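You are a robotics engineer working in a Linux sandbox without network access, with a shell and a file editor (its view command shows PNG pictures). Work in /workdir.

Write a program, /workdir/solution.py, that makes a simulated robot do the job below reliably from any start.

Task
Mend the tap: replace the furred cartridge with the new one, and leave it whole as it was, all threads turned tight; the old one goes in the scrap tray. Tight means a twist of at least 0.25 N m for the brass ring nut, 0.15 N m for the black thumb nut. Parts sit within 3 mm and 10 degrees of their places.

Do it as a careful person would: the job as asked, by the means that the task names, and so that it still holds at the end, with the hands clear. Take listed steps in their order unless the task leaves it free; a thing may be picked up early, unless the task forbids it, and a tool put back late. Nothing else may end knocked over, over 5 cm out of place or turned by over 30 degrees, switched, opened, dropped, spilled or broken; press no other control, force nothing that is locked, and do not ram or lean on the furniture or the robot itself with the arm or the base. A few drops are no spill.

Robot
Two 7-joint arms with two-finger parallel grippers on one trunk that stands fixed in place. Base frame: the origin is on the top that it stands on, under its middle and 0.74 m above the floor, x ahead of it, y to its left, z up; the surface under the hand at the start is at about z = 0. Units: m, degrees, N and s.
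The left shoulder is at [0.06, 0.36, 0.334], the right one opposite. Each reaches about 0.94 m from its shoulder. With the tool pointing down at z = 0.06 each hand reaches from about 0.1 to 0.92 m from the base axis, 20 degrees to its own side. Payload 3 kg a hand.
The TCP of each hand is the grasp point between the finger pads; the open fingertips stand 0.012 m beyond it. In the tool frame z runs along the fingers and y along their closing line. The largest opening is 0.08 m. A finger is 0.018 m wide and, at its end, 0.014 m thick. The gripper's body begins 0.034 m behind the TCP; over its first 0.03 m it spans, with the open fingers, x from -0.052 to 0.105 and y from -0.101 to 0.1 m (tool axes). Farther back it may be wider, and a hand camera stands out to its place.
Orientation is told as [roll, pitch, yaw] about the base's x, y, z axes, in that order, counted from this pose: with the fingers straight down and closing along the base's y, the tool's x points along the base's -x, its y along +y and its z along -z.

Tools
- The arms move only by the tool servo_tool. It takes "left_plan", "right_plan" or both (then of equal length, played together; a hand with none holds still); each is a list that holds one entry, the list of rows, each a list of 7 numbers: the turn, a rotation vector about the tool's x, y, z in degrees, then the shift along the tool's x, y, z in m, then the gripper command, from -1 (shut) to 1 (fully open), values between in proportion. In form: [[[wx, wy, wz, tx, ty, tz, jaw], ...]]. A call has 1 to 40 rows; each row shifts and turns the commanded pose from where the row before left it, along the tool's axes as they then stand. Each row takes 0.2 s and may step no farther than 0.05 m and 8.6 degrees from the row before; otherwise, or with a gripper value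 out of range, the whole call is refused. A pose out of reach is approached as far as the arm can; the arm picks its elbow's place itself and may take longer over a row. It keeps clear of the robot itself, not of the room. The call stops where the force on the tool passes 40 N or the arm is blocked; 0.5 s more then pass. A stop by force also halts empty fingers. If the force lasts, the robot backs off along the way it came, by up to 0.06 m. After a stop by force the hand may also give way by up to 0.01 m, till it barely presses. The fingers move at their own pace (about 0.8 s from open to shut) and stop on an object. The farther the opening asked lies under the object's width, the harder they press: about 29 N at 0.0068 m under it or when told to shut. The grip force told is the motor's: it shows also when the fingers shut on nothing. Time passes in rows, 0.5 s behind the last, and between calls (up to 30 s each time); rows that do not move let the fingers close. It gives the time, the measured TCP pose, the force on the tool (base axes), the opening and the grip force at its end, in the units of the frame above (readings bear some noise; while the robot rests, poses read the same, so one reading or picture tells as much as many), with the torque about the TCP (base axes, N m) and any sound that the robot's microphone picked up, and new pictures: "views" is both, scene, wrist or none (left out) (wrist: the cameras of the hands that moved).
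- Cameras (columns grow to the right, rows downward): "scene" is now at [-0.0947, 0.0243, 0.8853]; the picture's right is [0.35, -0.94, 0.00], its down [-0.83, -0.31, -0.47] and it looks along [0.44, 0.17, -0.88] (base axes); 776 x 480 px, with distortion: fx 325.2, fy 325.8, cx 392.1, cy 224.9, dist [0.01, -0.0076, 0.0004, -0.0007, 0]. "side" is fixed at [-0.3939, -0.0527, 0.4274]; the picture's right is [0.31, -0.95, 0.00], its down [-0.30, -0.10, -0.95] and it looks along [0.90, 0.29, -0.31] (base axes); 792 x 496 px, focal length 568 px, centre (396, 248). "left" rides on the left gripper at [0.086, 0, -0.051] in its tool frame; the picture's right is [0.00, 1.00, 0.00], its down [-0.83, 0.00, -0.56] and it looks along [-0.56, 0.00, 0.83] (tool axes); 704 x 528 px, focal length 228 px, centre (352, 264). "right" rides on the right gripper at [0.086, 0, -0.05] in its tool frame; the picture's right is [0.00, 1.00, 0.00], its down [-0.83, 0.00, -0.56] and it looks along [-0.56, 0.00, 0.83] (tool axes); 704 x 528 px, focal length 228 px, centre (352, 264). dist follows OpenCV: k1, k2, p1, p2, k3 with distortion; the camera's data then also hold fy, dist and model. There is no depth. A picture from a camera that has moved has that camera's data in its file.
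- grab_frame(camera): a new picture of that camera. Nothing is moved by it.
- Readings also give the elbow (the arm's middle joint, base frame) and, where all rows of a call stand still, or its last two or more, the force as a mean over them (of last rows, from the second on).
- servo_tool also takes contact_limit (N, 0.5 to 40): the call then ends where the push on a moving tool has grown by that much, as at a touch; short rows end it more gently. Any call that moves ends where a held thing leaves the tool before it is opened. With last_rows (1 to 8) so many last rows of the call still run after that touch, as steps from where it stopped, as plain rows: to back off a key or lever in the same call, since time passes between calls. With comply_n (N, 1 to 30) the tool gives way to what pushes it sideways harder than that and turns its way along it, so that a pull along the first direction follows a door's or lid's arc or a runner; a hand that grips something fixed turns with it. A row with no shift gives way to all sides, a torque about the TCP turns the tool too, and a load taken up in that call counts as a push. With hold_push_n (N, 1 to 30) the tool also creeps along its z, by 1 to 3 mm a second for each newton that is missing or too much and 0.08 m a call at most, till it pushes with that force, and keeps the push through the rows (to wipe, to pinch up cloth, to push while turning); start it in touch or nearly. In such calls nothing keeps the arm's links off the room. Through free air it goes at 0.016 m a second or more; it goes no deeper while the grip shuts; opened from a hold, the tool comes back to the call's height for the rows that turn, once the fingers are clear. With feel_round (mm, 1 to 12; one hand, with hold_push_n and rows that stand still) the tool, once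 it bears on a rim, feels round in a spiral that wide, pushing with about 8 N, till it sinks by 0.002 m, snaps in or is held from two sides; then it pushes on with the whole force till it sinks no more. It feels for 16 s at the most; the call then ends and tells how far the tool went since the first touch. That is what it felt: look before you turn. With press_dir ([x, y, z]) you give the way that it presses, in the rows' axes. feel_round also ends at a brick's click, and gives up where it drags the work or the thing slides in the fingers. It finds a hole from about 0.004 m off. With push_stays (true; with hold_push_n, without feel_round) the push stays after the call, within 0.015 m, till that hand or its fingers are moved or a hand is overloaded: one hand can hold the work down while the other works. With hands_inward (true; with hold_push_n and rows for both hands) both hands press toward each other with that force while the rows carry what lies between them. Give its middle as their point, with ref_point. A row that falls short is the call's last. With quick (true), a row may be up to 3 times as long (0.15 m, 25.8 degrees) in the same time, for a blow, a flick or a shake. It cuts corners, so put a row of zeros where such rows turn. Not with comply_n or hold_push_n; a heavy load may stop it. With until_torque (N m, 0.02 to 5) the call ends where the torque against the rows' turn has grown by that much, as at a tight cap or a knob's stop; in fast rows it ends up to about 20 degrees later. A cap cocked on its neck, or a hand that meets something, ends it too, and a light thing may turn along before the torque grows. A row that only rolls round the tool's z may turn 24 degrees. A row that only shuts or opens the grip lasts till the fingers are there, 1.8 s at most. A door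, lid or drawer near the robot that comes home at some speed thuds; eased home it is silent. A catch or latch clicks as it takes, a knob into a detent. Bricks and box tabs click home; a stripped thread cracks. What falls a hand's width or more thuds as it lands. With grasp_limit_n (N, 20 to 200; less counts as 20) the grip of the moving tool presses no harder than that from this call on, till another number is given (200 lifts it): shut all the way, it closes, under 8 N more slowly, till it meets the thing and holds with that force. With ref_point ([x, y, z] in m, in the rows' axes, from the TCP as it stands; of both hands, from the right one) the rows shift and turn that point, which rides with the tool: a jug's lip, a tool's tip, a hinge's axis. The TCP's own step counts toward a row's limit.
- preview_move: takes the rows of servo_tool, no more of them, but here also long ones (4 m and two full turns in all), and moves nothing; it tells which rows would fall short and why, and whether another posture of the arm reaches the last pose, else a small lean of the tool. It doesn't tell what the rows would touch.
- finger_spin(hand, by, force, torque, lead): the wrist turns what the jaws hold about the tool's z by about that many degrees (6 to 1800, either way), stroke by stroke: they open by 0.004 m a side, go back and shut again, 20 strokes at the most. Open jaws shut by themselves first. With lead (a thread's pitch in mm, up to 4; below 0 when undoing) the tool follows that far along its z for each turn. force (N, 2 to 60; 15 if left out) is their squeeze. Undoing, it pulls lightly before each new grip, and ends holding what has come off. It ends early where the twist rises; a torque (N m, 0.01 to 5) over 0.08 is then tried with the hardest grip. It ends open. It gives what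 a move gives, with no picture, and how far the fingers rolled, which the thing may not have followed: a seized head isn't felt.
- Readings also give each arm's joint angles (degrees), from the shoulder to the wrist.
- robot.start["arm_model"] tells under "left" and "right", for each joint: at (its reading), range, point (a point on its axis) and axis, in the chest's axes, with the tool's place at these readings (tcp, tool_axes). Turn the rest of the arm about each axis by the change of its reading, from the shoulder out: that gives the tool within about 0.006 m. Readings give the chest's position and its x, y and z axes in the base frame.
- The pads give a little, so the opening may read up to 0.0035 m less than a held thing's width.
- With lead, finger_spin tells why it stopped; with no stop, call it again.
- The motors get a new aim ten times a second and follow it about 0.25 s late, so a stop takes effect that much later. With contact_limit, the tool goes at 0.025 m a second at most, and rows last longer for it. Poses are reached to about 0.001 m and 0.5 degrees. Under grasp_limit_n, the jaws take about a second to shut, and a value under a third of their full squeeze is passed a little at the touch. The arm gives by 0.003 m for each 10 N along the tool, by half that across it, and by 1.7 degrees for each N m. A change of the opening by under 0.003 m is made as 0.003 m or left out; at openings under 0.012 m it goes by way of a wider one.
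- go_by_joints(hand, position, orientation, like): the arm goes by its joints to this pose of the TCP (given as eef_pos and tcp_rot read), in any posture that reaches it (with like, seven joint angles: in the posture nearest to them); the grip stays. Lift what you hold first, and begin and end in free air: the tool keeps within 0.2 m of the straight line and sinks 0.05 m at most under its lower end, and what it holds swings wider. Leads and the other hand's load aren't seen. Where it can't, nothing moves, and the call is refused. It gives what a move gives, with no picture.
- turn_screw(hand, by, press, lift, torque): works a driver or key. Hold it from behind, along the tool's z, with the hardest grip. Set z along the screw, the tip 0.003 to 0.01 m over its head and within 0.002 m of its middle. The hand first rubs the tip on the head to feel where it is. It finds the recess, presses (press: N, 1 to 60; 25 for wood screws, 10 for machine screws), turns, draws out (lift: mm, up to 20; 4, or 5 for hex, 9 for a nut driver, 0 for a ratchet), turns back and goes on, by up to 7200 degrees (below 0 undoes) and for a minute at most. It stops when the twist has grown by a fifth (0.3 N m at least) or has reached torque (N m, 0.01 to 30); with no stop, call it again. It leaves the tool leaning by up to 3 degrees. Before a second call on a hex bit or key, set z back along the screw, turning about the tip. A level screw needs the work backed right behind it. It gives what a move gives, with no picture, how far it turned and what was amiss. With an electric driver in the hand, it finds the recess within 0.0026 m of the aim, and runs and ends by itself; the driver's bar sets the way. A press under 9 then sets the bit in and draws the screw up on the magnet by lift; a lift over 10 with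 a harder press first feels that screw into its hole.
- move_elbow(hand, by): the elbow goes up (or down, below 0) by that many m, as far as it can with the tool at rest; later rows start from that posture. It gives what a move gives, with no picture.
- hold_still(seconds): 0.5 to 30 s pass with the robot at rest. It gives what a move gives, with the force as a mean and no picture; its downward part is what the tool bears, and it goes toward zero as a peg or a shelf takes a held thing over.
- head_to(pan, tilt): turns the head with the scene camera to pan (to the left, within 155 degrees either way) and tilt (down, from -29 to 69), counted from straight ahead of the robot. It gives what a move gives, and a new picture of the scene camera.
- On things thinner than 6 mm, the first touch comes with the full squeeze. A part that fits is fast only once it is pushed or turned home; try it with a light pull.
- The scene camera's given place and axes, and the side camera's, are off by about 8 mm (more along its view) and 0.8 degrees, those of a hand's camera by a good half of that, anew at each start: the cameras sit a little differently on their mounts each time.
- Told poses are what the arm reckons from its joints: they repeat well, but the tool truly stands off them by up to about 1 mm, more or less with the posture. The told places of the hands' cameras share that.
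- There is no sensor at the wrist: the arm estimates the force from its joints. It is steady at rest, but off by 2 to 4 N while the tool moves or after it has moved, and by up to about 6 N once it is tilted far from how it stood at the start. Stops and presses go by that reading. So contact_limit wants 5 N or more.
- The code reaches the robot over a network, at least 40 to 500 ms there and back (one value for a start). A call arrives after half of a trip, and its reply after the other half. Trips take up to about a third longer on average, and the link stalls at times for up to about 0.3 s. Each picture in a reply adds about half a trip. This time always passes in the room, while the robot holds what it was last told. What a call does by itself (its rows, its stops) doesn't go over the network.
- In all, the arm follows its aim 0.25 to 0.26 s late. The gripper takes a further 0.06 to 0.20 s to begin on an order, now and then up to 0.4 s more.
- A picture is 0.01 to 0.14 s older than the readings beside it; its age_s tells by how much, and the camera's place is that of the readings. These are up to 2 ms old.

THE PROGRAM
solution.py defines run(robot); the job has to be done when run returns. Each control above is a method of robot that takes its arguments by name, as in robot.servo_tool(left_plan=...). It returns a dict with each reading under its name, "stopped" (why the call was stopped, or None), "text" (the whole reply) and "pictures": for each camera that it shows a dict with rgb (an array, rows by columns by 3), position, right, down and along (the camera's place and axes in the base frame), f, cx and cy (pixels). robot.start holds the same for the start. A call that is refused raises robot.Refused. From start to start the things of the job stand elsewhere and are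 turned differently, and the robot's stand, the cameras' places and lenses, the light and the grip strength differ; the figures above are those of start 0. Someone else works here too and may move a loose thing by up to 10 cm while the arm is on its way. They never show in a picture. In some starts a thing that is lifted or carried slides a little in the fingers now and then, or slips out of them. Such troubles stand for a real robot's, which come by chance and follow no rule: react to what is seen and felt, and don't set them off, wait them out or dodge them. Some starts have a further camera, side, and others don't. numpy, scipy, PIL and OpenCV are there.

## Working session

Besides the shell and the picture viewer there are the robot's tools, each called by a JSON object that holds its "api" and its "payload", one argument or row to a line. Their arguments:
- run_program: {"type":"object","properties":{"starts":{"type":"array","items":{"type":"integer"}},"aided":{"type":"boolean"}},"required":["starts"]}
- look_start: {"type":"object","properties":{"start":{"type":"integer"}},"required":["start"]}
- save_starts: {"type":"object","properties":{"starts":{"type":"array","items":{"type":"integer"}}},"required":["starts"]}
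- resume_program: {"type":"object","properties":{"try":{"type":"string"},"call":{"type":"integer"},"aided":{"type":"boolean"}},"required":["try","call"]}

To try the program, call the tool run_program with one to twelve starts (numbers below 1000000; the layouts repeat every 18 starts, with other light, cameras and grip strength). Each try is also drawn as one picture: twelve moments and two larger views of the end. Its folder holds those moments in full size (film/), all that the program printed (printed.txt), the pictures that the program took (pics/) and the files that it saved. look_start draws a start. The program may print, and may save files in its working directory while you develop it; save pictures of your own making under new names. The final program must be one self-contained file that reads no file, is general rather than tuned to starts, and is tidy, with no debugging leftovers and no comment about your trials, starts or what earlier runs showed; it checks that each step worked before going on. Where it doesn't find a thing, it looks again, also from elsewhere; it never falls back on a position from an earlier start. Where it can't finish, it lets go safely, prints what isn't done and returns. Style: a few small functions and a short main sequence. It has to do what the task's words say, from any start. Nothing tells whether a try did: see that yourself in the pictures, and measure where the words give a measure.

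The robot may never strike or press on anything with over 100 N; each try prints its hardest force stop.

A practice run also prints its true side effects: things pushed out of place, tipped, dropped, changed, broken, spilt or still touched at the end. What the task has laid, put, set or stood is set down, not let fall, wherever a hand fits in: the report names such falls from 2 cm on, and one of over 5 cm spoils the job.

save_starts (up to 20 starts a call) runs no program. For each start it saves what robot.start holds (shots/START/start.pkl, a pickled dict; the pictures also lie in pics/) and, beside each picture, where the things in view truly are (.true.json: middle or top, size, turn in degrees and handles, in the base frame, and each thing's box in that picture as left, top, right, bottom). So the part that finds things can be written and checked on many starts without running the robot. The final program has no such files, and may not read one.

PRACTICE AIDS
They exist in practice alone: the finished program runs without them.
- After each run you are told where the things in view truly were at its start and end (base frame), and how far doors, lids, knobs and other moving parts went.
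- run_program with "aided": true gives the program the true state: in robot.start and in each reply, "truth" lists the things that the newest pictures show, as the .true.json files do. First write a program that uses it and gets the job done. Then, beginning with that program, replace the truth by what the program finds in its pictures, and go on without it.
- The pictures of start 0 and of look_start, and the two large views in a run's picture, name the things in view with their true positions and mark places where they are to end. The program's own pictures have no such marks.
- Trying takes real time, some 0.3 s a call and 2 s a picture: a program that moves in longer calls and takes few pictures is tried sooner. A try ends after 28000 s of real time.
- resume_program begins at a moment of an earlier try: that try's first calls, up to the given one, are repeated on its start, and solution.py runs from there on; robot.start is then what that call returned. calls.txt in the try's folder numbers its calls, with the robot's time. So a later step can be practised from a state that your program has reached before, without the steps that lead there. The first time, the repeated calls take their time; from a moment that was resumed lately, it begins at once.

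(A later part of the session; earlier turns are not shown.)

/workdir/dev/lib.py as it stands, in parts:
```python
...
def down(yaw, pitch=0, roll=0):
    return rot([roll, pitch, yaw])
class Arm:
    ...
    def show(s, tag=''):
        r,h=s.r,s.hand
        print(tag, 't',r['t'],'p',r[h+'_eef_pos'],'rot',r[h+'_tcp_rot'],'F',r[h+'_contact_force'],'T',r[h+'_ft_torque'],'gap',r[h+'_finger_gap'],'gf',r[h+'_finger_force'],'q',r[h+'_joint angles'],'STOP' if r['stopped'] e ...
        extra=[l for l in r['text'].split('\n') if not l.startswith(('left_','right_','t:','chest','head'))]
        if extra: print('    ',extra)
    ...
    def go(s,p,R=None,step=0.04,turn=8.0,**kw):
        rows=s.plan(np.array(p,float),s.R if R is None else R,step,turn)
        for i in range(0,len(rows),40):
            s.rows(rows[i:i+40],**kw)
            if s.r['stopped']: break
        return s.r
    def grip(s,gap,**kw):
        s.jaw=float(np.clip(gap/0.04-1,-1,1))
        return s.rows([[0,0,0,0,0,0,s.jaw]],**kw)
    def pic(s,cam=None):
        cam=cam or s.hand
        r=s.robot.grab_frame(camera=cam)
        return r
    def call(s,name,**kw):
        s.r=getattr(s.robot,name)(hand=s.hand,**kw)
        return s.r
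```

View /workdir/runs/002_start0/pics/002_left.png

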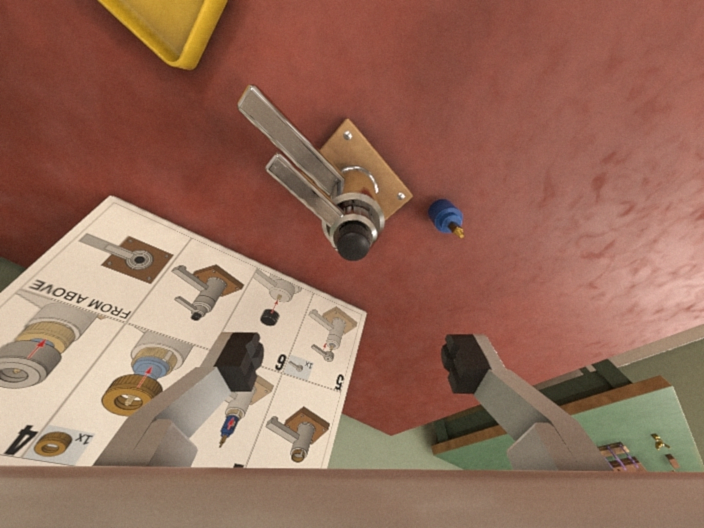

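View /workdir/runs/002_start0/pics/007_left.png

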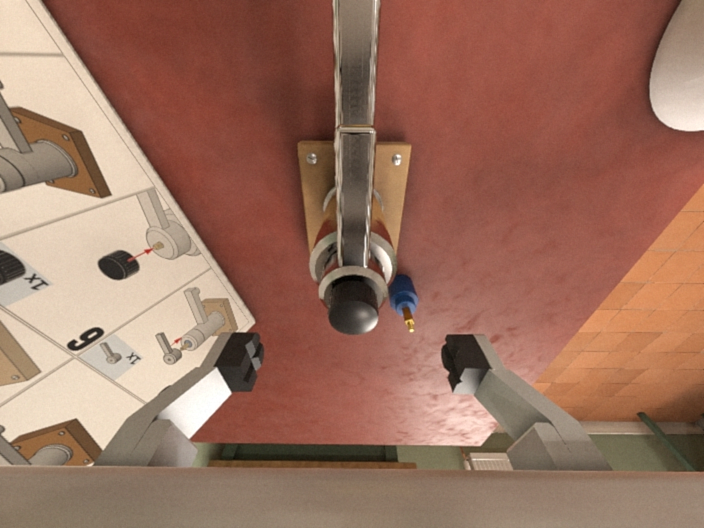

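View /workdir/runs/002_start0/pics/015_left.png

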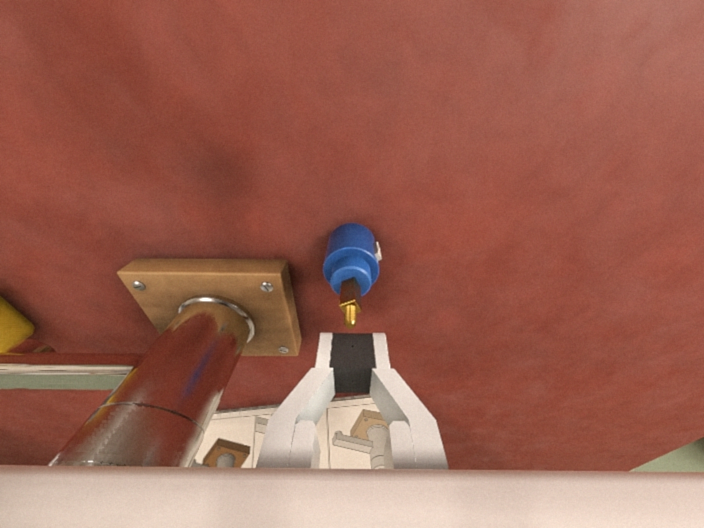

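View /workdir/runs/002_start0/film.png

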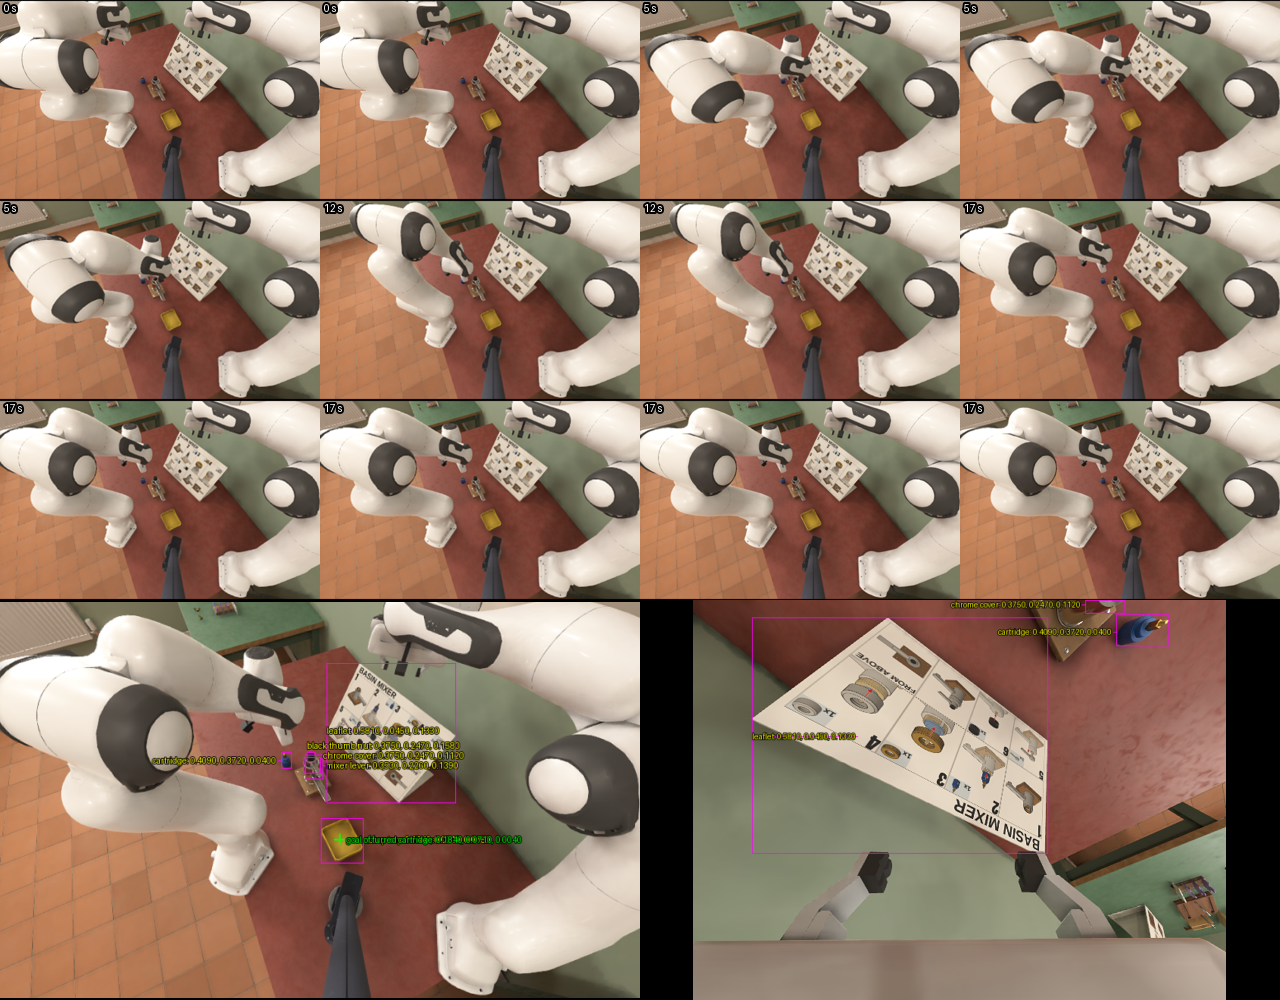

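```bash
cd /workdir; cat >> dev/lib.py <<'EOF'
def truth(r, skip=('leaflet','mixer scrap','scrap tray')):
    for t in r.get('truth',[]):
        if t['name'] not in skip: print('      TRUE',t['name'],t['centre'],t['size'],'yaw',t['yaw'],'tilt',t['tilt'],t['foot_top_z'])
EOF
cat > dev/e2.py <<'EOF'
def run(robot):
    a=Arm(robot,'left')
    tap=np.array([0.375,0.247])
    a.go([*tap,0.26],down(45)); a.show()
    a.go([*tap,0.19],down(45)); a.show()
    a.grip(0.04); a.show()
    a.go([*tap,0.1645],down(45),step=0.01); a.show()
    a.go([*tap,0.1645],down(45),step=0.01); a.show()
    a.pic()
    a.grip(0.0); a.show('shut')
    a.pic()
    for i in range(4):
        a.call('finger_spin',by=-360,lead=-1.0,force=20,torque=0.6); a.show('spin')
        truth(a.pic())
        if a.r[a.hand+'_finger_force']>3: break
EOF
cat dev/lib.py dev/e2.py > solution.py; python3 -c "
import cv2
im=cv2.imread('runs/002_start0/pics/007_left.png')
im2=cv2.imread('runs/002_start0/pics/015_left.png')
import numpy as np
cv2.imwrite('pics/a.png',np.vstack([cv2.resize(im[250:420,190:520],None,fx=4,fy=4,interpolation=cv2.INTER_CUBIC),cv2.resize(im2[210:420,190:520],None,fx=4,fy=4,interpolation=cv2.INTER_CUBIC)]))"
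```

```text
(no output)
```

{"api": "run_program", "payload": {
  "starts": [0],
  "aided": true
}}

```text
start 0: the program ran to its end; ended at 126 s after 16 calls; force stops 0; side effects: mixer knob is still touched; picture: runs/003_start0/film.png
truly, at the start (base frame, m): cartridge middle [0.409, 0.372, 0.04], turned 160.0 degrees; mixer lever middle [0.353, 0.226, 0.139], turned -135.0 degrees; chrome cover middle [0.375, 0.247, 0.112], turned -135.0 degrees; black thumb nut middle [0.375, 0.247, 0.158], turned -135.0 degrees; mixer scrap top [0.184, 0.071, 0.004], turned -135.0 degrees; leaflet middle [0.581, 0.045, 0.133], turned -122.0 degrees
truly, at the end (base frame, m): cartridge middle [0.409, 0.372, 0.04], turned 160.0 degrees; mixer lever middle [0.353, 0.226, 0.139], turned -135.0 degrees; chrome cover middle [0.375, 0.247, 0.112], turned -135.0 degrees; black thumb nut middle [0.375, 0.247, 0.167], turned 120.0 degrees; mixer scrap top [0.184, 0.071, 0.004], turned -135.0 degrees; leaflet middle [0.581, 0.045, 0.133], turned -122.0 degrees; scrap tray middle [0.184, 0.071, 0.015], turned -135.0 degrees
-1.1, -0.2, 1.0] T [-0.07, 0.01, 0.13] gap 0.0367 gf 0.0 q [-8.7, -21.0, 33.6, 166.7, 20.7, 33.1, 50.3]  
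     ['fingers rolled: -360.0', 'strokes: 3']
      TRUE cartridge [0.409, 0.372, 0.04] [0.035, 0.038, 0.079] yaw 160.0 tilt 0 [0.0, 0.079]
      TRUE mixer lever [0.353, 0.226, 0.139] [0.099, 0.038, 0.021] yaw -135.0 tilt 0 [0.129, 0.15]
      TRUE chrome cover [0.375, 0.247, 0.112] [0.055, 0.055, 0.028] yaw -135.0 tilt 0 [0.098, 0.126]
      TRUE black thumb nut [0.375, 0.247, 0.159] [0.025, 0.025, 0.017] yaw -141.0 tilt 0 [0.151, 0.168]
spin t 73.3 p [0.3751, 0.2475, 0.1671] rot [0.7, 0.0, 45.0] F [-0.9, -0.4, -0.4] T [0.02, -0.13, -0.03] gap 0.0377 gf 0.0 q [-8.2, -21.0, 32.8, 166.4, 19.9, 33.8, 50.9]  
     ['fingers rolled: -360.0', 'strokes: 3']
      TRUE cartridge [0.409, 0.372, 0.04] [0.035, 0.038, 0.079] yaw 160.0 tilt 0 [0.0, 0.079]
      TRUE mixer lever [0.353, 0.226, 0.139] [0.099, 0.038, 0.021] yaw -135.0 tilt 0 [0.129, 0.15]
      TRUE chrome cover [0.375, 0.247, 0.112] [0.055, 0.055, 0.028] yaw -135.0 tilt 0 [0.098, 0.126]
      TRUE black thumb nut [0.375, 0.247, 0.16] [0.025, 0.025, 0.017] yaw -141.0 tilt 0 [0.152, 0.169]
spin t 106.6 p [0.3745, 0.2469, 0.1681] rot [0.9, -0.1, 45.3] F [-0.4, 0.0, 1.8] T [0.04, 0.18, 0.02] gap 0.0376 gf 0.1 q [-10.2, -21.7, 35.3, 166.3, 21.5, 34.4, 50.3]  
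     ['fingers rolled: -360.0', 'strokes: 3']
      TRUE cartridge [0.409, 0.372, 0.04] [0.035, 0.038, 0.079] yaw 160.0 tilt 0 [0.0, 0.079]
      TRUE mixer lever [0.353, 0.226, 0.139] [0.099, 0.038, 0.021] yaw -135.0 tilt 0 [0.129, 0.15]
      TRUE chrome cover [0.375, 0.247, 0.112] [0.055, 0.055, 0.028] yaw -135.0 tilt 0 [0.098, 0.126]
      TRUE black thumb nut [0.375, 0.247, 0.161] [0.025, 0.025, 0.017] yaw -140.0 tilt 0 [0.153, 0.17]
spin t 125.3 p [0.375, 0.2475, 0.174] rot [0.2, -0.7, 125.7] F [-2.1, -0.7, -0.1] T [0.04, -0.21, -0.05] gap 0.0237 gf 17.9 q [-30.3, -32.2, 58.5, 164.2, 41.6, 42.9, 116.1] STOP it has come off its thread and is still held
     ['fingers rolled: -260.0', 'strokes: 2', 'stopped: it has come off its thread and is still held']
      TRUE cartridge [0.409, 0.372, 0.04] [0.035, 0.038, 0.079] yaw 160.0 tilt 0 [0.0, 0.079]
      TRUE mixer lever [0.353, 0.226, 0.139] [0.099, 0.038, 0.021] yaw -135.0 tilt 0 [0.129, 0.15]
      TRUE chrome cover [0.375, 0.247, 0.112] [0.055, 0.055, 0.028] yaw -135.0 tilt 0 [0.098, 0.126]
      TRUE black thumb nut [0.375, 0.247, 0.167] [0.025, 0.025, 0.017] yaw 120.0 tilt 1 [0.158, 0.176]
```

View /workdir/pics/a.png

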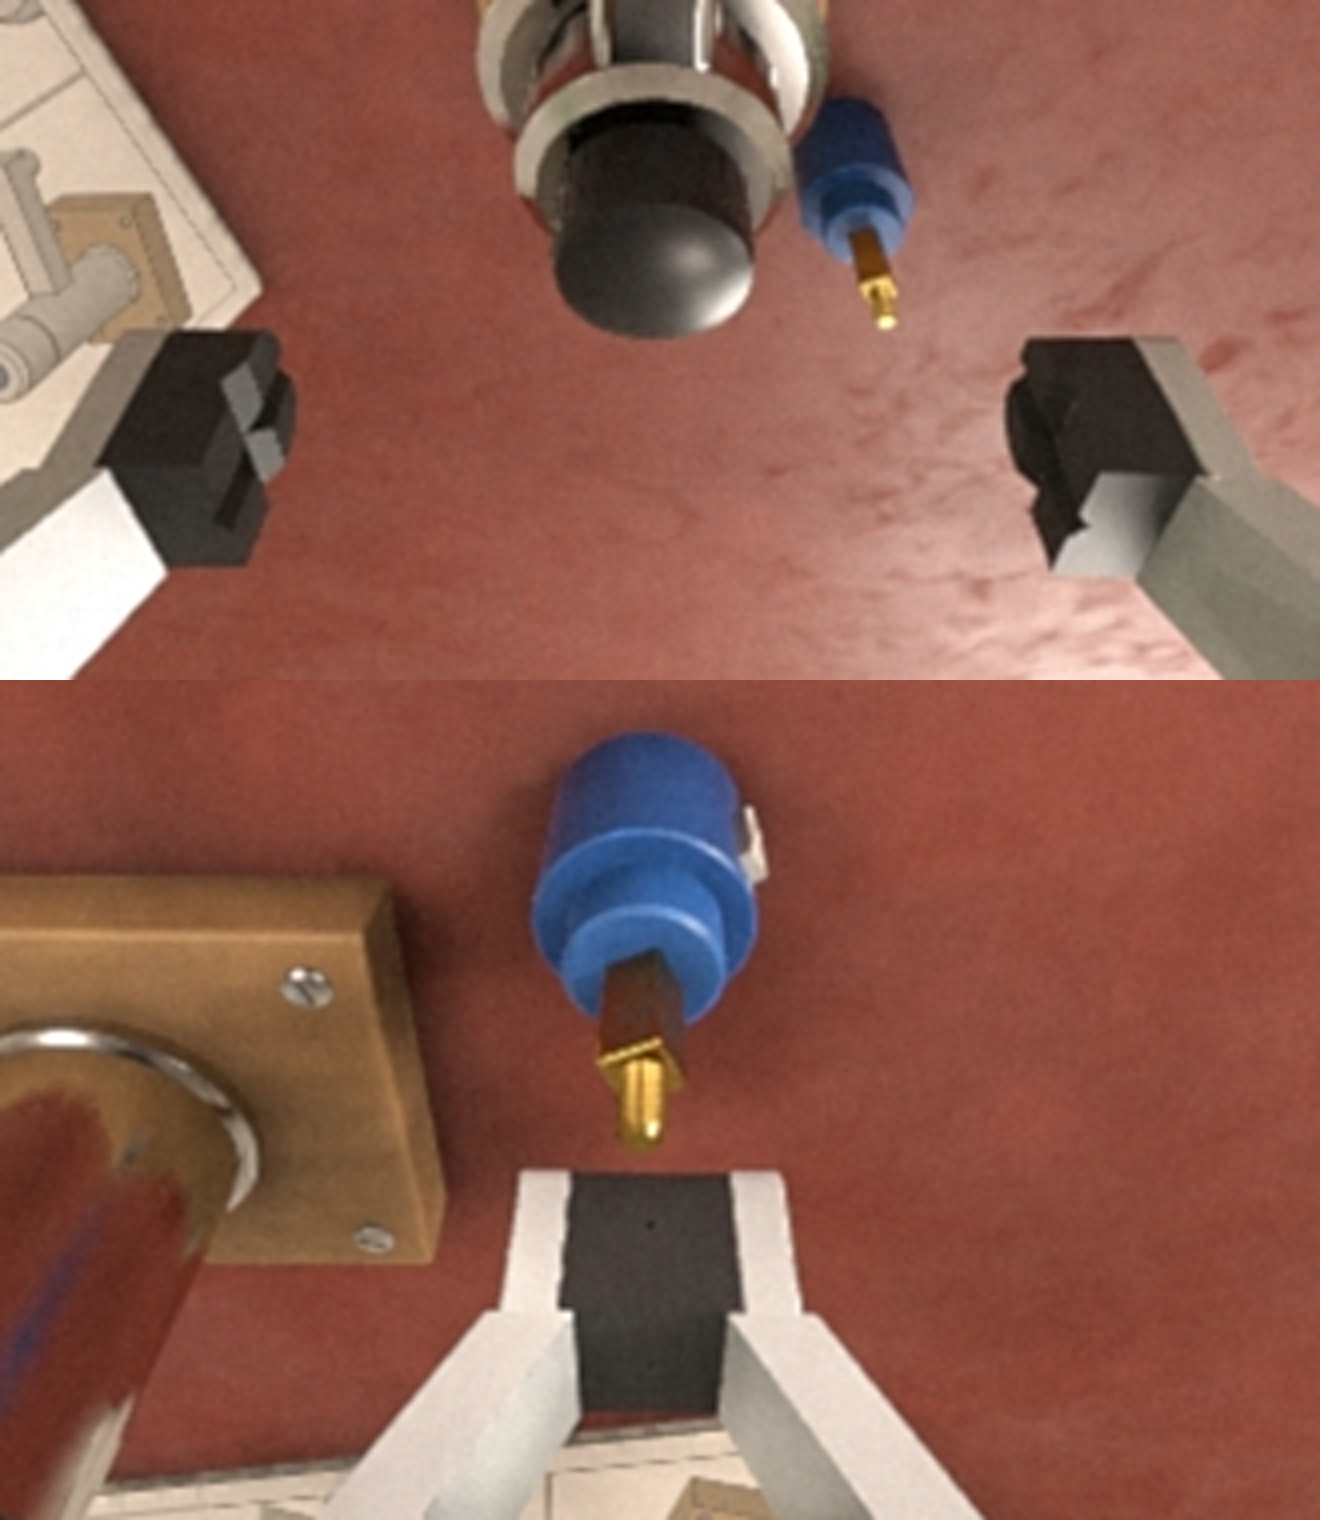

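```bash
cd /workdir; grep -v TRUE runs/003_start0/printed.txt | grep -v "joints allow" | cut -c1-260; cat runs/003_start0/calls.txt
cat > dev/show.py <<'EOF'
import sys,cv2,glob,numpy as np
# show.py out.png scale x0 y0 x1 y1 cols files...
out,sc,x0,y0,x1,y1,cols=sys.argv[1],float(sys.argv[2]),*map(int,sys.argv[3:8])
ims=[]
for f in sys.argv[8:]:
    im=cv2.imread(f)[y0:y1,x0:x1]
    im=cv2.resize(im,None,fx=sc,fy=sc,interpolation=cv2.INTER_CUBIC if sc>1 else cv2.INTER_AREA)
    cv2.putText(im,f.split('/')[-1][:-4] if len(set(x.split('/')[1] for x in sys.argv[8:]))==1 else f.split('/')[1]+' '+f.split('/')[-1][:3],(5,18),0,0.6,(255,255,0),2)
    ims.append(im)
h=max(i.shape[0] for i in ims);w=max(i.shape[1] for i in ims)
ims=[cv2.copyMakeBorder(i,0,h-i.shape[0],0,w-i.shape[1],0) for i in ims]
while len(ims)%cols: ims.append(ims[0]*0)
cv2.imwrite(out,np.vstack([np.hstack(ims[i:i+cols]) for i in range(0,len(ims),cols)]))
EOF
sed -i "s/if not l.startswith(('left_','right_','t:','chest','head'))\]/if not l.startswith(('left_','right_','t:','chest','head')) and 'joints allow' not in l]/" dev/lib.py
sed -i "s/skip=('leaflet','mixer scrap','scrap tray')):/only=None, skip=('leaflet','mixer scrap','scrap tray')):/; s/if t\['name'\] not in skip:/if t['name'] not in skip and (only is None or any(o in t['name'] for o in only)):/" dev/lib.py
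cat >> dev/lib.py <<'EOF'
def snap(a,only=None,side=False):
    truth(a.pic(),only)
    if side: a.pic('side')
EOF
cat > dev/e3.py <<'EOF'
def run(robot):
    a=Arm(robot,'left'); a.jaw=-1
    tap=np.array([0.375,0.247])
    a.go([*tap,0.21],step=0.02); a.show()
    snap(a,['thumb'])
    a.go([*tap,0.23],down(45)); a.show()
    P=np.array([0.45,0.48])
    a.go([*P,0.23]); a.show()
    a.go([*P,0.03]); a.show()
    snap(a,['thumb'])
    a.go([*P,0.005],contact_limit=5,step=0.005); a.show('down')
    a.grip(0.04); a.show()
    snap(a,['thumb'])
    a.go([*P,0.05]); a.show()
    snap(a,['thumb'])
    a.go([*P,0.23]); a.show()
    a.go([*tap,0.23],down(45)); a.show()
    a.grip(0.06)
    a.go([*tap,0.18],down(45)); a.show()
    snap(a,['lever'])
    a.go([*tap,0.143],down(45),step=0.01); a.show()
    a.grip(0); a.show('lever')
    snap(a,['lever'])
    a.go([*tap,0.19],down(45),step=0.005); a.show('lifted')
    snap(a)
    a.go([*tap,0.23],down(45)); a.show()
    snap(a,['lever'])
    P=np.array([0.55,0.45])
    a.go([*P,0.23]); a.show()
    a.go([*P,0.03]); a.show()
    snap(a,['lever'])
    a.go([*P,0.005],contact_limit=5,step=0.005); a.show('down')
    snap(a,['lever'])
    a.grip(0.06); a.show()
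    snap(a,['lever'])
    a.go([*P,0.06]); a.show()
    snap(a,['lever'])
    a.go([*P,0.23]); a.show()
    a.go([*tap,0.23],down(45)); a.show()
    a.grip(0.08)
    a.go([*tap,0.18],down(45)); a.show()
    snap(a,['cover'])
    a.go([*tap,0.115],down(45),step=0.01); a.show()
    a.grip(0); a.show('cover')
    snap(a,['cover'])
    a.go([*tap,0.19],down(45),step=0.005); a.show('lifted')
    snap(a)
EOF
cat dev/lib.py dev/e3.py > solution.py
```

```text
 t 2.4 p [0.3746, 0.2471, 0.2595] rot [-0.2, -0.1, 45.1] F [-0.9, 1.0, -1.2] T [-0.08, 0.01, 0.12] gap 0.08 gf 0.1 q [-10.0, -38.2, 31.5, 161.5, 23.4, 54.5, 46.7]  
 t 3.4 p [0.3752, 0.2469, 0.19] rot [0.4, 0.2, 45.0] F [0.6, 0.0, 0.3] T [0.09, -0.01, 0.15] gap 0.08 gf 0.0 q [-11.3, -26.9, 36.1, 165.3, 24.5, 40.0, 47.3]  
 t 4.6 p [0.3751, 0.2467, 0.1902] rot [0.4, 0.2, 45.0] F [0.2, -0.1, 0.4] T [0.08, -0.01, 0.13] gap 0.04 gf 0.0 q [-11.3, -26.9, 36.1, 165.4, 24.5, 40.0, 47.3]  
 t 5.8 p [0.3754, 0.2469, 0.1647] rot [-0.3, 0.0, 45.0] F [-1.6, -0.1, -0.9] T [0.0, -0.04, 0.06] gap 0.04 gf 0.1 q [-12.1, -21.7, 37.7, 166.7, 24.7, 32.9, 47.5]  
 t 6.6 p [0.3751, 0.2477, 0.1648] rot [0.2, -0.3, 45.0] F [-1.5, -0.5, -0.4] T [0.1, -0.02, 0.16] gap 0.04 gf 0.1 q [-12.4, -21.8, 38.0, 166.6, 24.0, 33.2, 48.0]  
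shut t 7.8 p [0.3751, 0.2474, 0.1647] rot [0.2, -0.3, 44.9] F [-1.6, -0.7, -0.2] T [0.1, -0.01, 0.15] gap 0.0233 gf 29.0 q [-12.4, -21.8, 38.1, 166.6, 24.0, 33.2, 48.1]  
spin t 40.3 p [0.3749, 0.2473, 0.1659] rot [0.4, -0.2, 44.9] F [-1.1, -0.2, 1.0] T [-0.07, 0.01, 0.13] gap 0.0367 gf 0.0 q [-8.7, -21.0, 33.6, 166.7, 20.7, 33.1, 50.3]  
     ['fingers rolled: -360.0', 'strokes: 3']
spin t 73.3 p [0.3751, 0.2475, 0.1671] rot [0.7, 0.0, 45.0] F [-0.9, -0.4, -0.4] T [0.02, -0.13, -0.03] gap 0.0377 gf 0.0 q [-8.2, -21.0, 32.8, 166.4, 19.9, 33.8, 50.9]  
     ['fingers rolled: -360.0', 'strokes: 3']
spin t 106.6 p [0.3745, 0.2469, 0.1681] rot [0.9, -0.1, 45.3] F [-0.4, 0.0, 1.8] T [0.04, 0.18, 0.02] gap 0.0376 gf 0.1 q [-10.2, -21.7, 35.3, 166.3, 21.5, 34.4, 50.3]  
     ['fingers rolled: -360.0', 'strokes: 3']
spin t 125.3 p [0.375, 0.2475, 0.174] rot [0.2, -0.7, 125.7] F [-2.1, -0.7, -0.1] T [0.04, -0.21, -0.05] gap 0.0237 gf 17.9 q [-30.3, -32.2, 58.5, 164.2, 41.6, 42.9, 116.1] STOP it has come off its thread and is still held
     ['fingers rolled: -260.0', 'strokes: 2', 'stopped: it has come off its thread and is still held']
1 2.4 s servo_tool
2 3.4 s servo_tool
3 4.6 s servo_tool
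4 5.8 s servo_tool
5 6.6 s servo_tool
6 6.7 s grab_frame
7 7.8 s servo_tool
8 7.9 s grab_frame
9 40.3 s finger_spin
10 40.4 s grab_frame
11 73.3 s finger_spin
12 73.3 s grab_frame
13 106.6 s finger_spin
14 106.7 s grab_frame
15 125.3 s finger_spin
16 125.4 s grab_frame
```

{"api": "resume_program", "payload": {
  "try": "003_start0",
  "call": 15,
  "aided": true
}}

```text
start 0: the program ran to its end; ended at 174 s after 42 calls; force stops 0; side effects: mixer dome is still touched; picture: runs/004_start0/film.png
truly, at the start (base frame, m): cartridge middle [0.409, 0.372, 0.04], turned 160.0 degrees; mixer lever middle [0.353, 0.226, 0.139], turned -135.0 degrees; chrome cover middle [0.375, 0.247, 0.112], turned -135.0 degrees; black thumb nut middle [0.375, 0.247, 0.158], turned -135.0 degrees; mixer scrap top [0.184, 0.071, 0.004], turned -135.0 degrees; leaflet middle [0.581, 0.045, 0.133], turned -122.0 degrees
truly, at the end (base frame, m): cartridge middle [0.409, 0.372, 0.04], turned 160.0 degrees; mixer lever middle [0.528, 0.429, 0.011], turned -135.0 degrees; brass ring nut middle [0.375, 0.247, 0.11], turned -135.0 degrees; chrome cover middle [0.374, 0.245, 0.173], turned -135.0 degrees; black thumb nut middle [0.451, 0.481, 0.009], turned 39.0 degrees; furred cartridge middle [0.374, 0.248, 0.117], turned -135.0 degrees; mixer scrap top [0.184, 0.071, 0.004], turned -135.0 degrees; leaflet middle [0.581, 0.045, 0.133], turned -122.0 degrees; scrap tray middle [0.184, 0.071, 0.015], turned -135.0 degrees
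line, as far along as the tool got"]
      TRUE mixer lever [0.528, 0.429, 0.011] [0.099, 0.038, 0.021] yaw -135.0 tilt 0 [0.0, 0.021]
 t 158.2 p [0.55, 0.4501, 0.0139] rot [-0.1, -0.3, 45.1] F [-1.0, 0.0, -0.2] T [0.1, -0.11, 0.12] gap 0.0605 gf 0.1 q [-35.5, 32.1, 20.0, 133.2, -34.2, 19.0, 59.4]  
      TRUE mixer lever [0.528, 0.429, 0.011] [0.099, 0.038, 0.021] yaw -135.0 tilt 0 [0.0, 0.021]
 t 159.4 p [0.55, 0.451, 0.0604] rot [-0.1, -0.3, 45.1] F [-0.6, 0.7, -0.6] T [0.02, -0.04, -0.06] gap 0.0605 gf 0.1 q [-40.0, 25.1, 25.8, 135.8, -27.9, 23.5, 54.6]  
      TRUE mixer lever [0.528, 0.429, 0.011] [0.099, 0.038, 0.021] yaw -135.0 tilt 0 [0.0, 0.021]
 t 161.9 p [0.55, 0.4497, 0.2285] rot [-0.1, -0.3, 45.1] F [-1.5, 1.3, 0.3] T [-0.17, -0.15, -0.01] gap 0.0605 gf 0.1 q [-48.2, -0.4, 37.8, 135.7, 0.2, 44.3, 34.6]  
 t 164.1 p [0.3752, 0.2461, 0.2308] rot [-0.1, -0.3, 45.2] F [0.7, -0.7, 1.0] T [0.31, 0.17, 0.05] gap 0.0605 gf 0.1 q [-21.2, -39.3, 45.3, 162.6, 34.3, 52.4, 39.5]  
 t 166.1 p [0.3743, 0.2468, 0.1804] rot [0.0, -0.1, 45.2] F [-2.0, 0.2, 0.6] T [-0.04, -0.19, 0.19] gap 0.08 gf 0.0 q [-23.2, -30.0, 50.6, 165.2, 36.0, 40.9, 39.7]  
      TRUE chrome cover [0.375, 0.247, 0.112] [0.055, 0.055, 0.028] yaw -135.0 tilt 0 [0.098, 0.126]
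 t 168.3 p [0.3774, 0.2462, 0.1226] rot [-0.8, -0.3, 44.9] F [-9.9, 0.9, 25.0] T [0.19, -0.24, 0.19] gap 0.08 gf 0.1 q [-30.9, -14.0, 59.1, 166.6, 32.0, 23.1, 42.5]  
cover t 170.0 p [0.3762, 0.2474, 0.1225] rot [0.1, 0.0, 44.9] F [-10.8, 8.7, 27.3] T [0.32, -0.02, 0.1] gap 0.0549 gf 28.3 q [-31.5, -14.3, 59.3, 166.3, 30.9, 24.3, 43.2]  
     ['heard: pop']
      TRUE chrome cover [0.375, 0.247, 0.112] [0.055, 0.055, 0.028] yaw -135.0 tilt 1 [0.098, 0.127]
lifted t 173.5 p [0.3745, 0.2458, 0.1826] rot [-0.3, 0.4, 44.8] F [-1.0, -0.6, -0.4] T [0.0, -0.09, -0.1] gap 0.0549 gf 29.2 q [-23.0, -30.4, 50.2, 164.9, 36.5, 41.6, 38.8]  
      TRUE cartridge [0.409, 0.372, 0.04] [0.035, 0.038, 0.079] yaw 160.0 tilt 0 [0.0, 0.079]
      TRUE mixer lever [0.528, 0.429, 0.011] [0.099, 0.038, 0.021] yaw -135.0 tilt 0 [0.0, 0.021]
      TRUE brass ring nut [0.375, 0.247, 0.11] [0.048, 0.048, 0.017] yaw -135.0 tilt 0 [0.102, 0.119]
      TRUE chrome cover [0.374, 0.245, 0.173] [0.055, 0.055, 0.028] yaw -135.0 tilt 1 [0.158, 0.187]
      TRUE black thumb nut [0.451, 0.481, 0.009] [0.025, 0.025, 0.017] yaw 39.0 tilt 0 [0.0, 0.017]
      TRUE furred cartridge [0.374, 0.248, 0.117] [0.035, 0.038, 0.079] yaw -135.0 tilt 0 [0.078, 0.157]
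```

```bash
cd /workdir; cat runs/004_start0/printed.txt | cut -c1-290; cat runs/004_start0/calls.txt | tail -45 | tr '\n' ';'; ls runs/004_start0/pics | grep png; python3 dev/show.py pics/a.png 1.5 152 60 552 460 4 $(ls runs/004_start0/pics/*left.png | tail -12)
```

```text
 t 126.3 p [0.3749, 0.247, 0.2099] rot [0.3, -0.7, 125.7] F [-0.4, 1.6, -0.3] T [-0.17, -0.06, -0.02] gap 0.0234 gf 29.0 q [-32.6, -43.6, 58.4, 162.0, 45.3, 55.3, 112.3]  
      TRUE black thumb nut [0.375, 0.247, 0.203] [0.025, 0.025, 0.017] yaw 120.0 tilt 1 [0.194, 0.212]
 t 129.3 p [0.3746, 0.2469, 0.2295] rot [0.2, -0.3, 45.0] F [-1.4, -1.4, -0.7] T [0.16, -0.13, -0.02] gap 0.0234 gf 28.3 q [-17.8, -37.2, 41.8, 162.9, 30.7, 50.9, 42.1]  
 t 131.3 p [0.4507, 0.4806, 0.2287] rot [0.0, 0.2, 45.1] F [-0.9, 0.8, -0.7] T [-0.18, -0.1, 0.07] gap 0.0234 gf 28.6 q [-42.6, -16.3, 26.2, 151.6, 10.4, 43.8, 20.1]  
 t 132.9 p [0.4504, 0.4799, 0.0302] rot [-0.1, 0.0, 45.0] F [-0.1, 0.3, -1.0] T [0.06, 0.08, 0.08] gap 0.0234 gf 27.9 q [-35.7, 20.3, 12.9, 151.1, -26.3, 10.0, 47.4]  
      TRUE black thumb nut [0.45, 0.48, 0.023] [0.025, 0.025, 0.017] yaw 39.0 tilt 1 [0.015, 0.032]
down t 134.8 p [0.451, 0.4805, 0.0153] rot [0.0, 0.0, 45.0] F [-1.1, 1.0, 2.5] T [-0.03, 0.03, 0.11] gap 0.0235 gf 28.5 q [-34.5, 23.4, 10.8, 149.7, -30.5, 8.4, 50.7] STOP stopped in row 6 (left hand): the force on the tool changed by as much as was asked; the commanded pose now lies on th
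     ["stopped in row 6 (left hand): the force on the tool changed by as much as was asked; the commanded pose now lies on the row's line, as far along as the tool got"]
 t 135.8 p [0.451, 0.4805, 0.0152] rot [0.0, 0.0, 45.0] F [-0.3, 1.1, 1.3] T [-0.01, 0.09, 0.11] gap 0.0406 gf 0.1 q [-34.5, 23.4, 10.8, 149.7, -30.5, 8.4, 50.7]  
      TRUE black thumb nut [0.451, 0.481, 0.009] [0.025, 0.025, 0.017] yaw 39.0 tilt 0 [0.0, 0.017]
 t 136.7 p [0.4496, 0.4801, 0.0498] rot [0.0, 0.0, 45.0] F [-0.7, 0.4, 0.3] T [0.03, 0.01, -0.12] gap 0.0406 gf 0.0 q [-40.8, 16.6, 18.5, 152.4, -24.0, 12.8, 45.5]  
      TRUE black thumb nut [0.451, 0.481, 0.009] [0.025, 0.025, 0.017] yaw 39.0 tilt 0 [0.0, 0.017]
 t 138.5 p [0.4491, 0.4783, 0.2301] rot [-0.1, 0.0, 45.0] F [-0.3, 0.1, -2.9] T [-0.04, 0.1, 0.03] gap 0.0406 gf 0.0 q [-45.1, -17.4, 29.1, 152.0, 12.1, 43.9, 19.0]  
 t 140.5 p [0.3747, 0.2477, 0.2293] rot [0.0, -0.2, 45.1] F [-2.3, 0.0, 0.9] T [0.1, -0.07, 0.01] gap 0.0406 gf 0.0 q [-20.2, -38.5, 44.1, 162.8, 33.1, 51.8, 40.2]  
 t 142.7 p [0.3752, 0.2468, 0.1806] rot [0.0, -0.1, 45.1] F [0.1, 0.6, -0.9] T [0.17, 0.1, 0.12] gap 0.0605 gf 0.0 q [-22.1, -29.2, 49.2, 165.1, 34.7, 40.3, 40.5]  
      TRUE mixer lever [0.353, 0.226, 0.139] [0.099, 0.038, 0.021] yaw -135.0 tilt 0 [0.129, 0.15]
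 t 144.2 p [0.3758, 0.2471, 0.1431] rot [0.0, -0.1, 45.1] F [-0.2, 0.3, -0.7] T [-0.12, 0.06, 0.26] gap 0.0605 gf 0.0 q [-27.0, -20.5, 55.3, 166.1, 34.3, 30.4, 41.1]  
lever t 145.9 p [0.3754, 0.2475, 0.143] rot [0.1, 0.2, 45.1] F [-1.0, -1.5, -0.2] T [0.14, 0.01, 0.26] gap 0.0374 gf 29.1 q [-27.0, -20.4, 55.1, 166.0, 34.3, 30.8, 41.0]  
      TRUE mixer lever [0.354, 0.226, 0.139] [0.099, 0.038, 0.021] yaw -135.0 tilt 0 [0.129, 0.15]
lifted t 148.7 p [0.3749, 0.2464, 0.1902] rot [0.1, 0.1, 44.5] F [-0.9, 0.0, -1.4] T [0.04, 0.0, -0.06] gap 0.0374 gf 28.8 q [-21.8, -31.3, 48.4, 164.7, 34.8, 43.1, 39.6]  
      TRUE cartridge [0.409, 0.372, 0.04] [0.035, 0.038, 0.079] yaw 160.0 tilt 0 [0.0, 0.079]
      TRUE mixer lever [0.353, 0.225, 0.186] [0.099, 0.038, 0.021] yaw -135.0 tilt 0 [0.176, 0.197]
      TRUE chrome cover [0.375, 0.247, 0.112] [0.055, 0.055, 0.028] yaw -135.0 tilt 0 [0.098, 0.126]
      TRUE black thumb nut [0.451, 0.481, 0.009] [0.025, 0.025, 0.017] yaw 39.0 tilt 0 [0.0, 0.017]
 t 149.7 p [0.374, 0.2467, 0.2298] rot [-0.1, -0.3, 45.1] F [-2.4, 0.4, -2.1] T [0.0, -0.22, 0.04] gap 0.0374 gf 28.9 q [-19.8, -38.6, 43.9, 162.9, 33.1, 51.8, 40.4]  
      TRUE mixer lever [0.352, 0.225, 0.226] [0.099, 0.038, 0.021] yaw -135.0 tilt 1 [0.215, 0.237]
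 t 152.6 p [0.5497, 0.4505, 0.2291] rot [-0.1, -0.3, 45.1] F [-1.3, 0.8, -0.8] T [-0.13, -0.12, 0.05] gap 0.0374 gf 28.8 q [-49.6, -0.5, 39.1, 135.7, 0.3, 44.4, 34.4]  
 t 154.9 p [0.5499, 0.4496, 0.0303] rot [-0.1, -0.3, 45.1] F [-1.3, 1.2, -2.8] T [-0.02, 0.02, 0.2] gap 0.0374 gf 28.4 q [-37.4, 29.7, 22.4, 134.2, -32.6, 20.7, 58.2]  
      TRUE mixer lever [0.528, 0.428, 0.026] [0.099, 0.038, 0.021] yaw -135.0 tilt 1 [0.015, 0.037]
down t 156.9 p [0.55, 0.45, 0.0139] rot [-0.1, -0.3, 45.1] F [-0.9, -0.6, 0.7] T [0.12, -0.06, 0.14] gap 0.0374 gf 28.8 q [-35.4, 32.1, 20.0, 133.2, -34.2, 19.0, 59.4] STOP stopped in row 6 (left hand): the force on the tool changed by as much as was asked; the commanded pose now lies on t
     ["stopped in row 6 (left hand): the force on the tool changed by as much as was asked; the commanded pose now lies on the row's line, as far along as the tool got"]
      TRUE mixer lever [0.528, 0.429, 0.011] [0.099, 0.038, 0.021] yaw -135.0 tilt 0 [0.0, 0.021]
 t 158.2 p [0.55, 0.4501, 0.0139] rot [-0.1, -0.3, 45.1] F [-1.0, 0.0, -0.2] T [0.1, -0.11, 0.12] gap 0.0605 gf 0.1 q [-35.5, 32.1, 20.0, 133.2, -34.2, 19.0, 59.4]  
      TRUE mixer lever [0.528, 0.429, 0.011] [0.099, 0.038, 0.021] yaw -135.0 tilt 0 [0.0, 0.021]
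 t 159.4 p [0.55, 0.451, 0.0604] rot [-0.1, -0.3, 45.1] F [-0.6, 0.7, -0.6] T [0.02, -0.04, -0.06] gap 0.0605 gf 0.1 q [-40.0, 25.1, 25.8, 135.8, -27.9, 23.5, 54.6]  
      TRUE mixer lever [0.528, 0.429, 0.011] [0.099, 0.038, 0.021] yaw -135.0 tilt 0 [0.0, 0.021]
 t 161.9 p [0.55, 0.4497, 0.2285] rot [-0.1, -0.3, 45.1] F [-1.5, 1.3, 0.3] T [-0.17, -0.15, -0.01] gap 0.0605 gf 0.1 q [-48.2, -0.4, 37.8, 135.7, 0.2, 44.3, 34.6]  
 t 164.1 p [0.3752, 0.2461, 0.2308] rot [-0.1, -0.3, 45.2] F [0.7, -0.7, 1.0] T [0.31, 0.17, 0.05] gap 0.0605 gf 0.1 q [-21.2, -39.3, 45.3, 162.6, 34.3, 52.4, 39.5]  
 t 166.1 p [0.3743, 0.2468, 0.1804] rot [0.0, -0.1, 45.2] F [-2.0, 0.2, 0.6] T [-0.04, -0.19, 0.19] gap 0.08 gf 0.0 q [-23.2, -30.0, 50.6, 165.2, 36.0, 40.9, 39.7]  
      TRUE chrome cover [0.375, 0.247, 0.112] [0.055, 0.055, 0.028] yaw -135.0 tilt 0 [0.098, 0.126]
 t 168.3 p [0.3774, 0.2462, 0.1226] rot [-0.8, -0.3, 44.9] F [-9.9, 0.9, 25.0] T [0.19, -0.24, 0.19] gap 0.08 gf 0.1 q [-30.9, -14.0, 59.1, 166.6, 32.0, 23.1, 42.5]  
cover t 170.0 p [0.3762, 0.2474, 0.1225] rot [0.1, 0.0, 44.9] F [-10.8, 8.7, 27.3] T [0.32, -0.02, 0.1] gap 0.0549 gf 28.3 q [-31.5, -14.3, 59.3, 166.3, 30.9, 24.3, 43.2]  
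     ['heard: pop']
      TRUE chrome cover [0.375, 0.247, 0.112] [0.055, 0.055, 0.028] yaw -135.0 tilt 1 [0.098, 0.127]
lifted t 173.5 p [0.3745, 0.2458, 0.1826] rot [-0.3, 0.4, 44.8] F [-1.0, -0.6, -0.4] T [0.0, -0.09, -0.1] gap 0.0549 gf 29.2 q [-23.0, -30.4, 50.2, 164.9, 36.5, 41.6, 38.8]  
      TRUE cartridge [0.409, 0.372, 0.04] [0.035, 0.038, 0.079] yaw 160.0 tilt 0 [0.0, 0.079]
      TRUE mixer lever [0.528, 0.429, 0.011] [0.099, 0.038, 0.021] yaw -135.0 tilt 0 [0.0, 0.021]
      TRUE brass ring nut [0.375, 0.247, 0.11] [0.048, 0.048, 0.017] yaw -135.0 tilt 0 [0.102, 0.119]
      TRUE chrome cover [0.374, 0.245, 0.173] [0.055, 0.055, 0.028] yaw -135.0 tilt 1 [0.158, 0.187]
      TRUE black thumb nut [0.451, 0.481, 0.009] [0.025, 0.025, 0.017] yaw 39.0 tilt 0 [0.0, 0.017]
      TRUE furred cartridge [0.374, 0.248, 0.117] [0.035, 0.038, 0.079] yaw -135.0 tilt 0 [0.078, 0.157]
13 106.6 s finger_spin;14 106.7 s grab_frame;15 125.3 s finger_spin;16 126.3 s servo_tool;17 126.4 s grab_frame;18 129.3 s servo_tool;19 131.3 s servo_tool;20 132.9 s servo_tool;21 133.0 s grab_frame;22 134.8 s servo_tool;23 135.8 s servo_tool;24 135.9 s grab_frame;25 136.7 s servo_tool;26 136.8 s grab_frame;27 138.5 s servo_tool;28 140.5 s servo_tool;29 141.7 s servo_tool;30 142.7 s servo_tool;31 142.8 s grab_frame;32 144.2 s servo_tool;33 145.9 s servo_tool;34 146.1 s grab_frame;35 148.7 s servo_tool;36 148.8 s grab_frame;37 149.7 s servo_tool;38 149.8 s grab_frame;39 152.6 s servo_tool;40 154.9 s servo_tool;41 155.0 s grab_frame;42 156.9 s servo_tool;43 157.0 s grab_frame;44 158.2 s servo_tool;45 158.4 s grab_frame;46 159.4 s servo_tool;47 159.5 s grab_frame;48 161.9 s servo_tool;49 164.1 s servo_tool;50 165.1 s servo_tool;51 166.1 s servo_tool;52 166.2 s grab_frame;53 168.3 s servo_tool;54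 170.0 s servo_tool;55 170.1 s grab_frame;56 173.5 s servo_tool;57 173.7 s grab_frame;023_left.png
028_left.png
031_left.png
033_left.png
039_left.png
042_left.png
045_left.png
047_left.png
050_left.png
053_left.png
055_left.png
057_left.png
063_left.png
066_left.png
068_left.png
```

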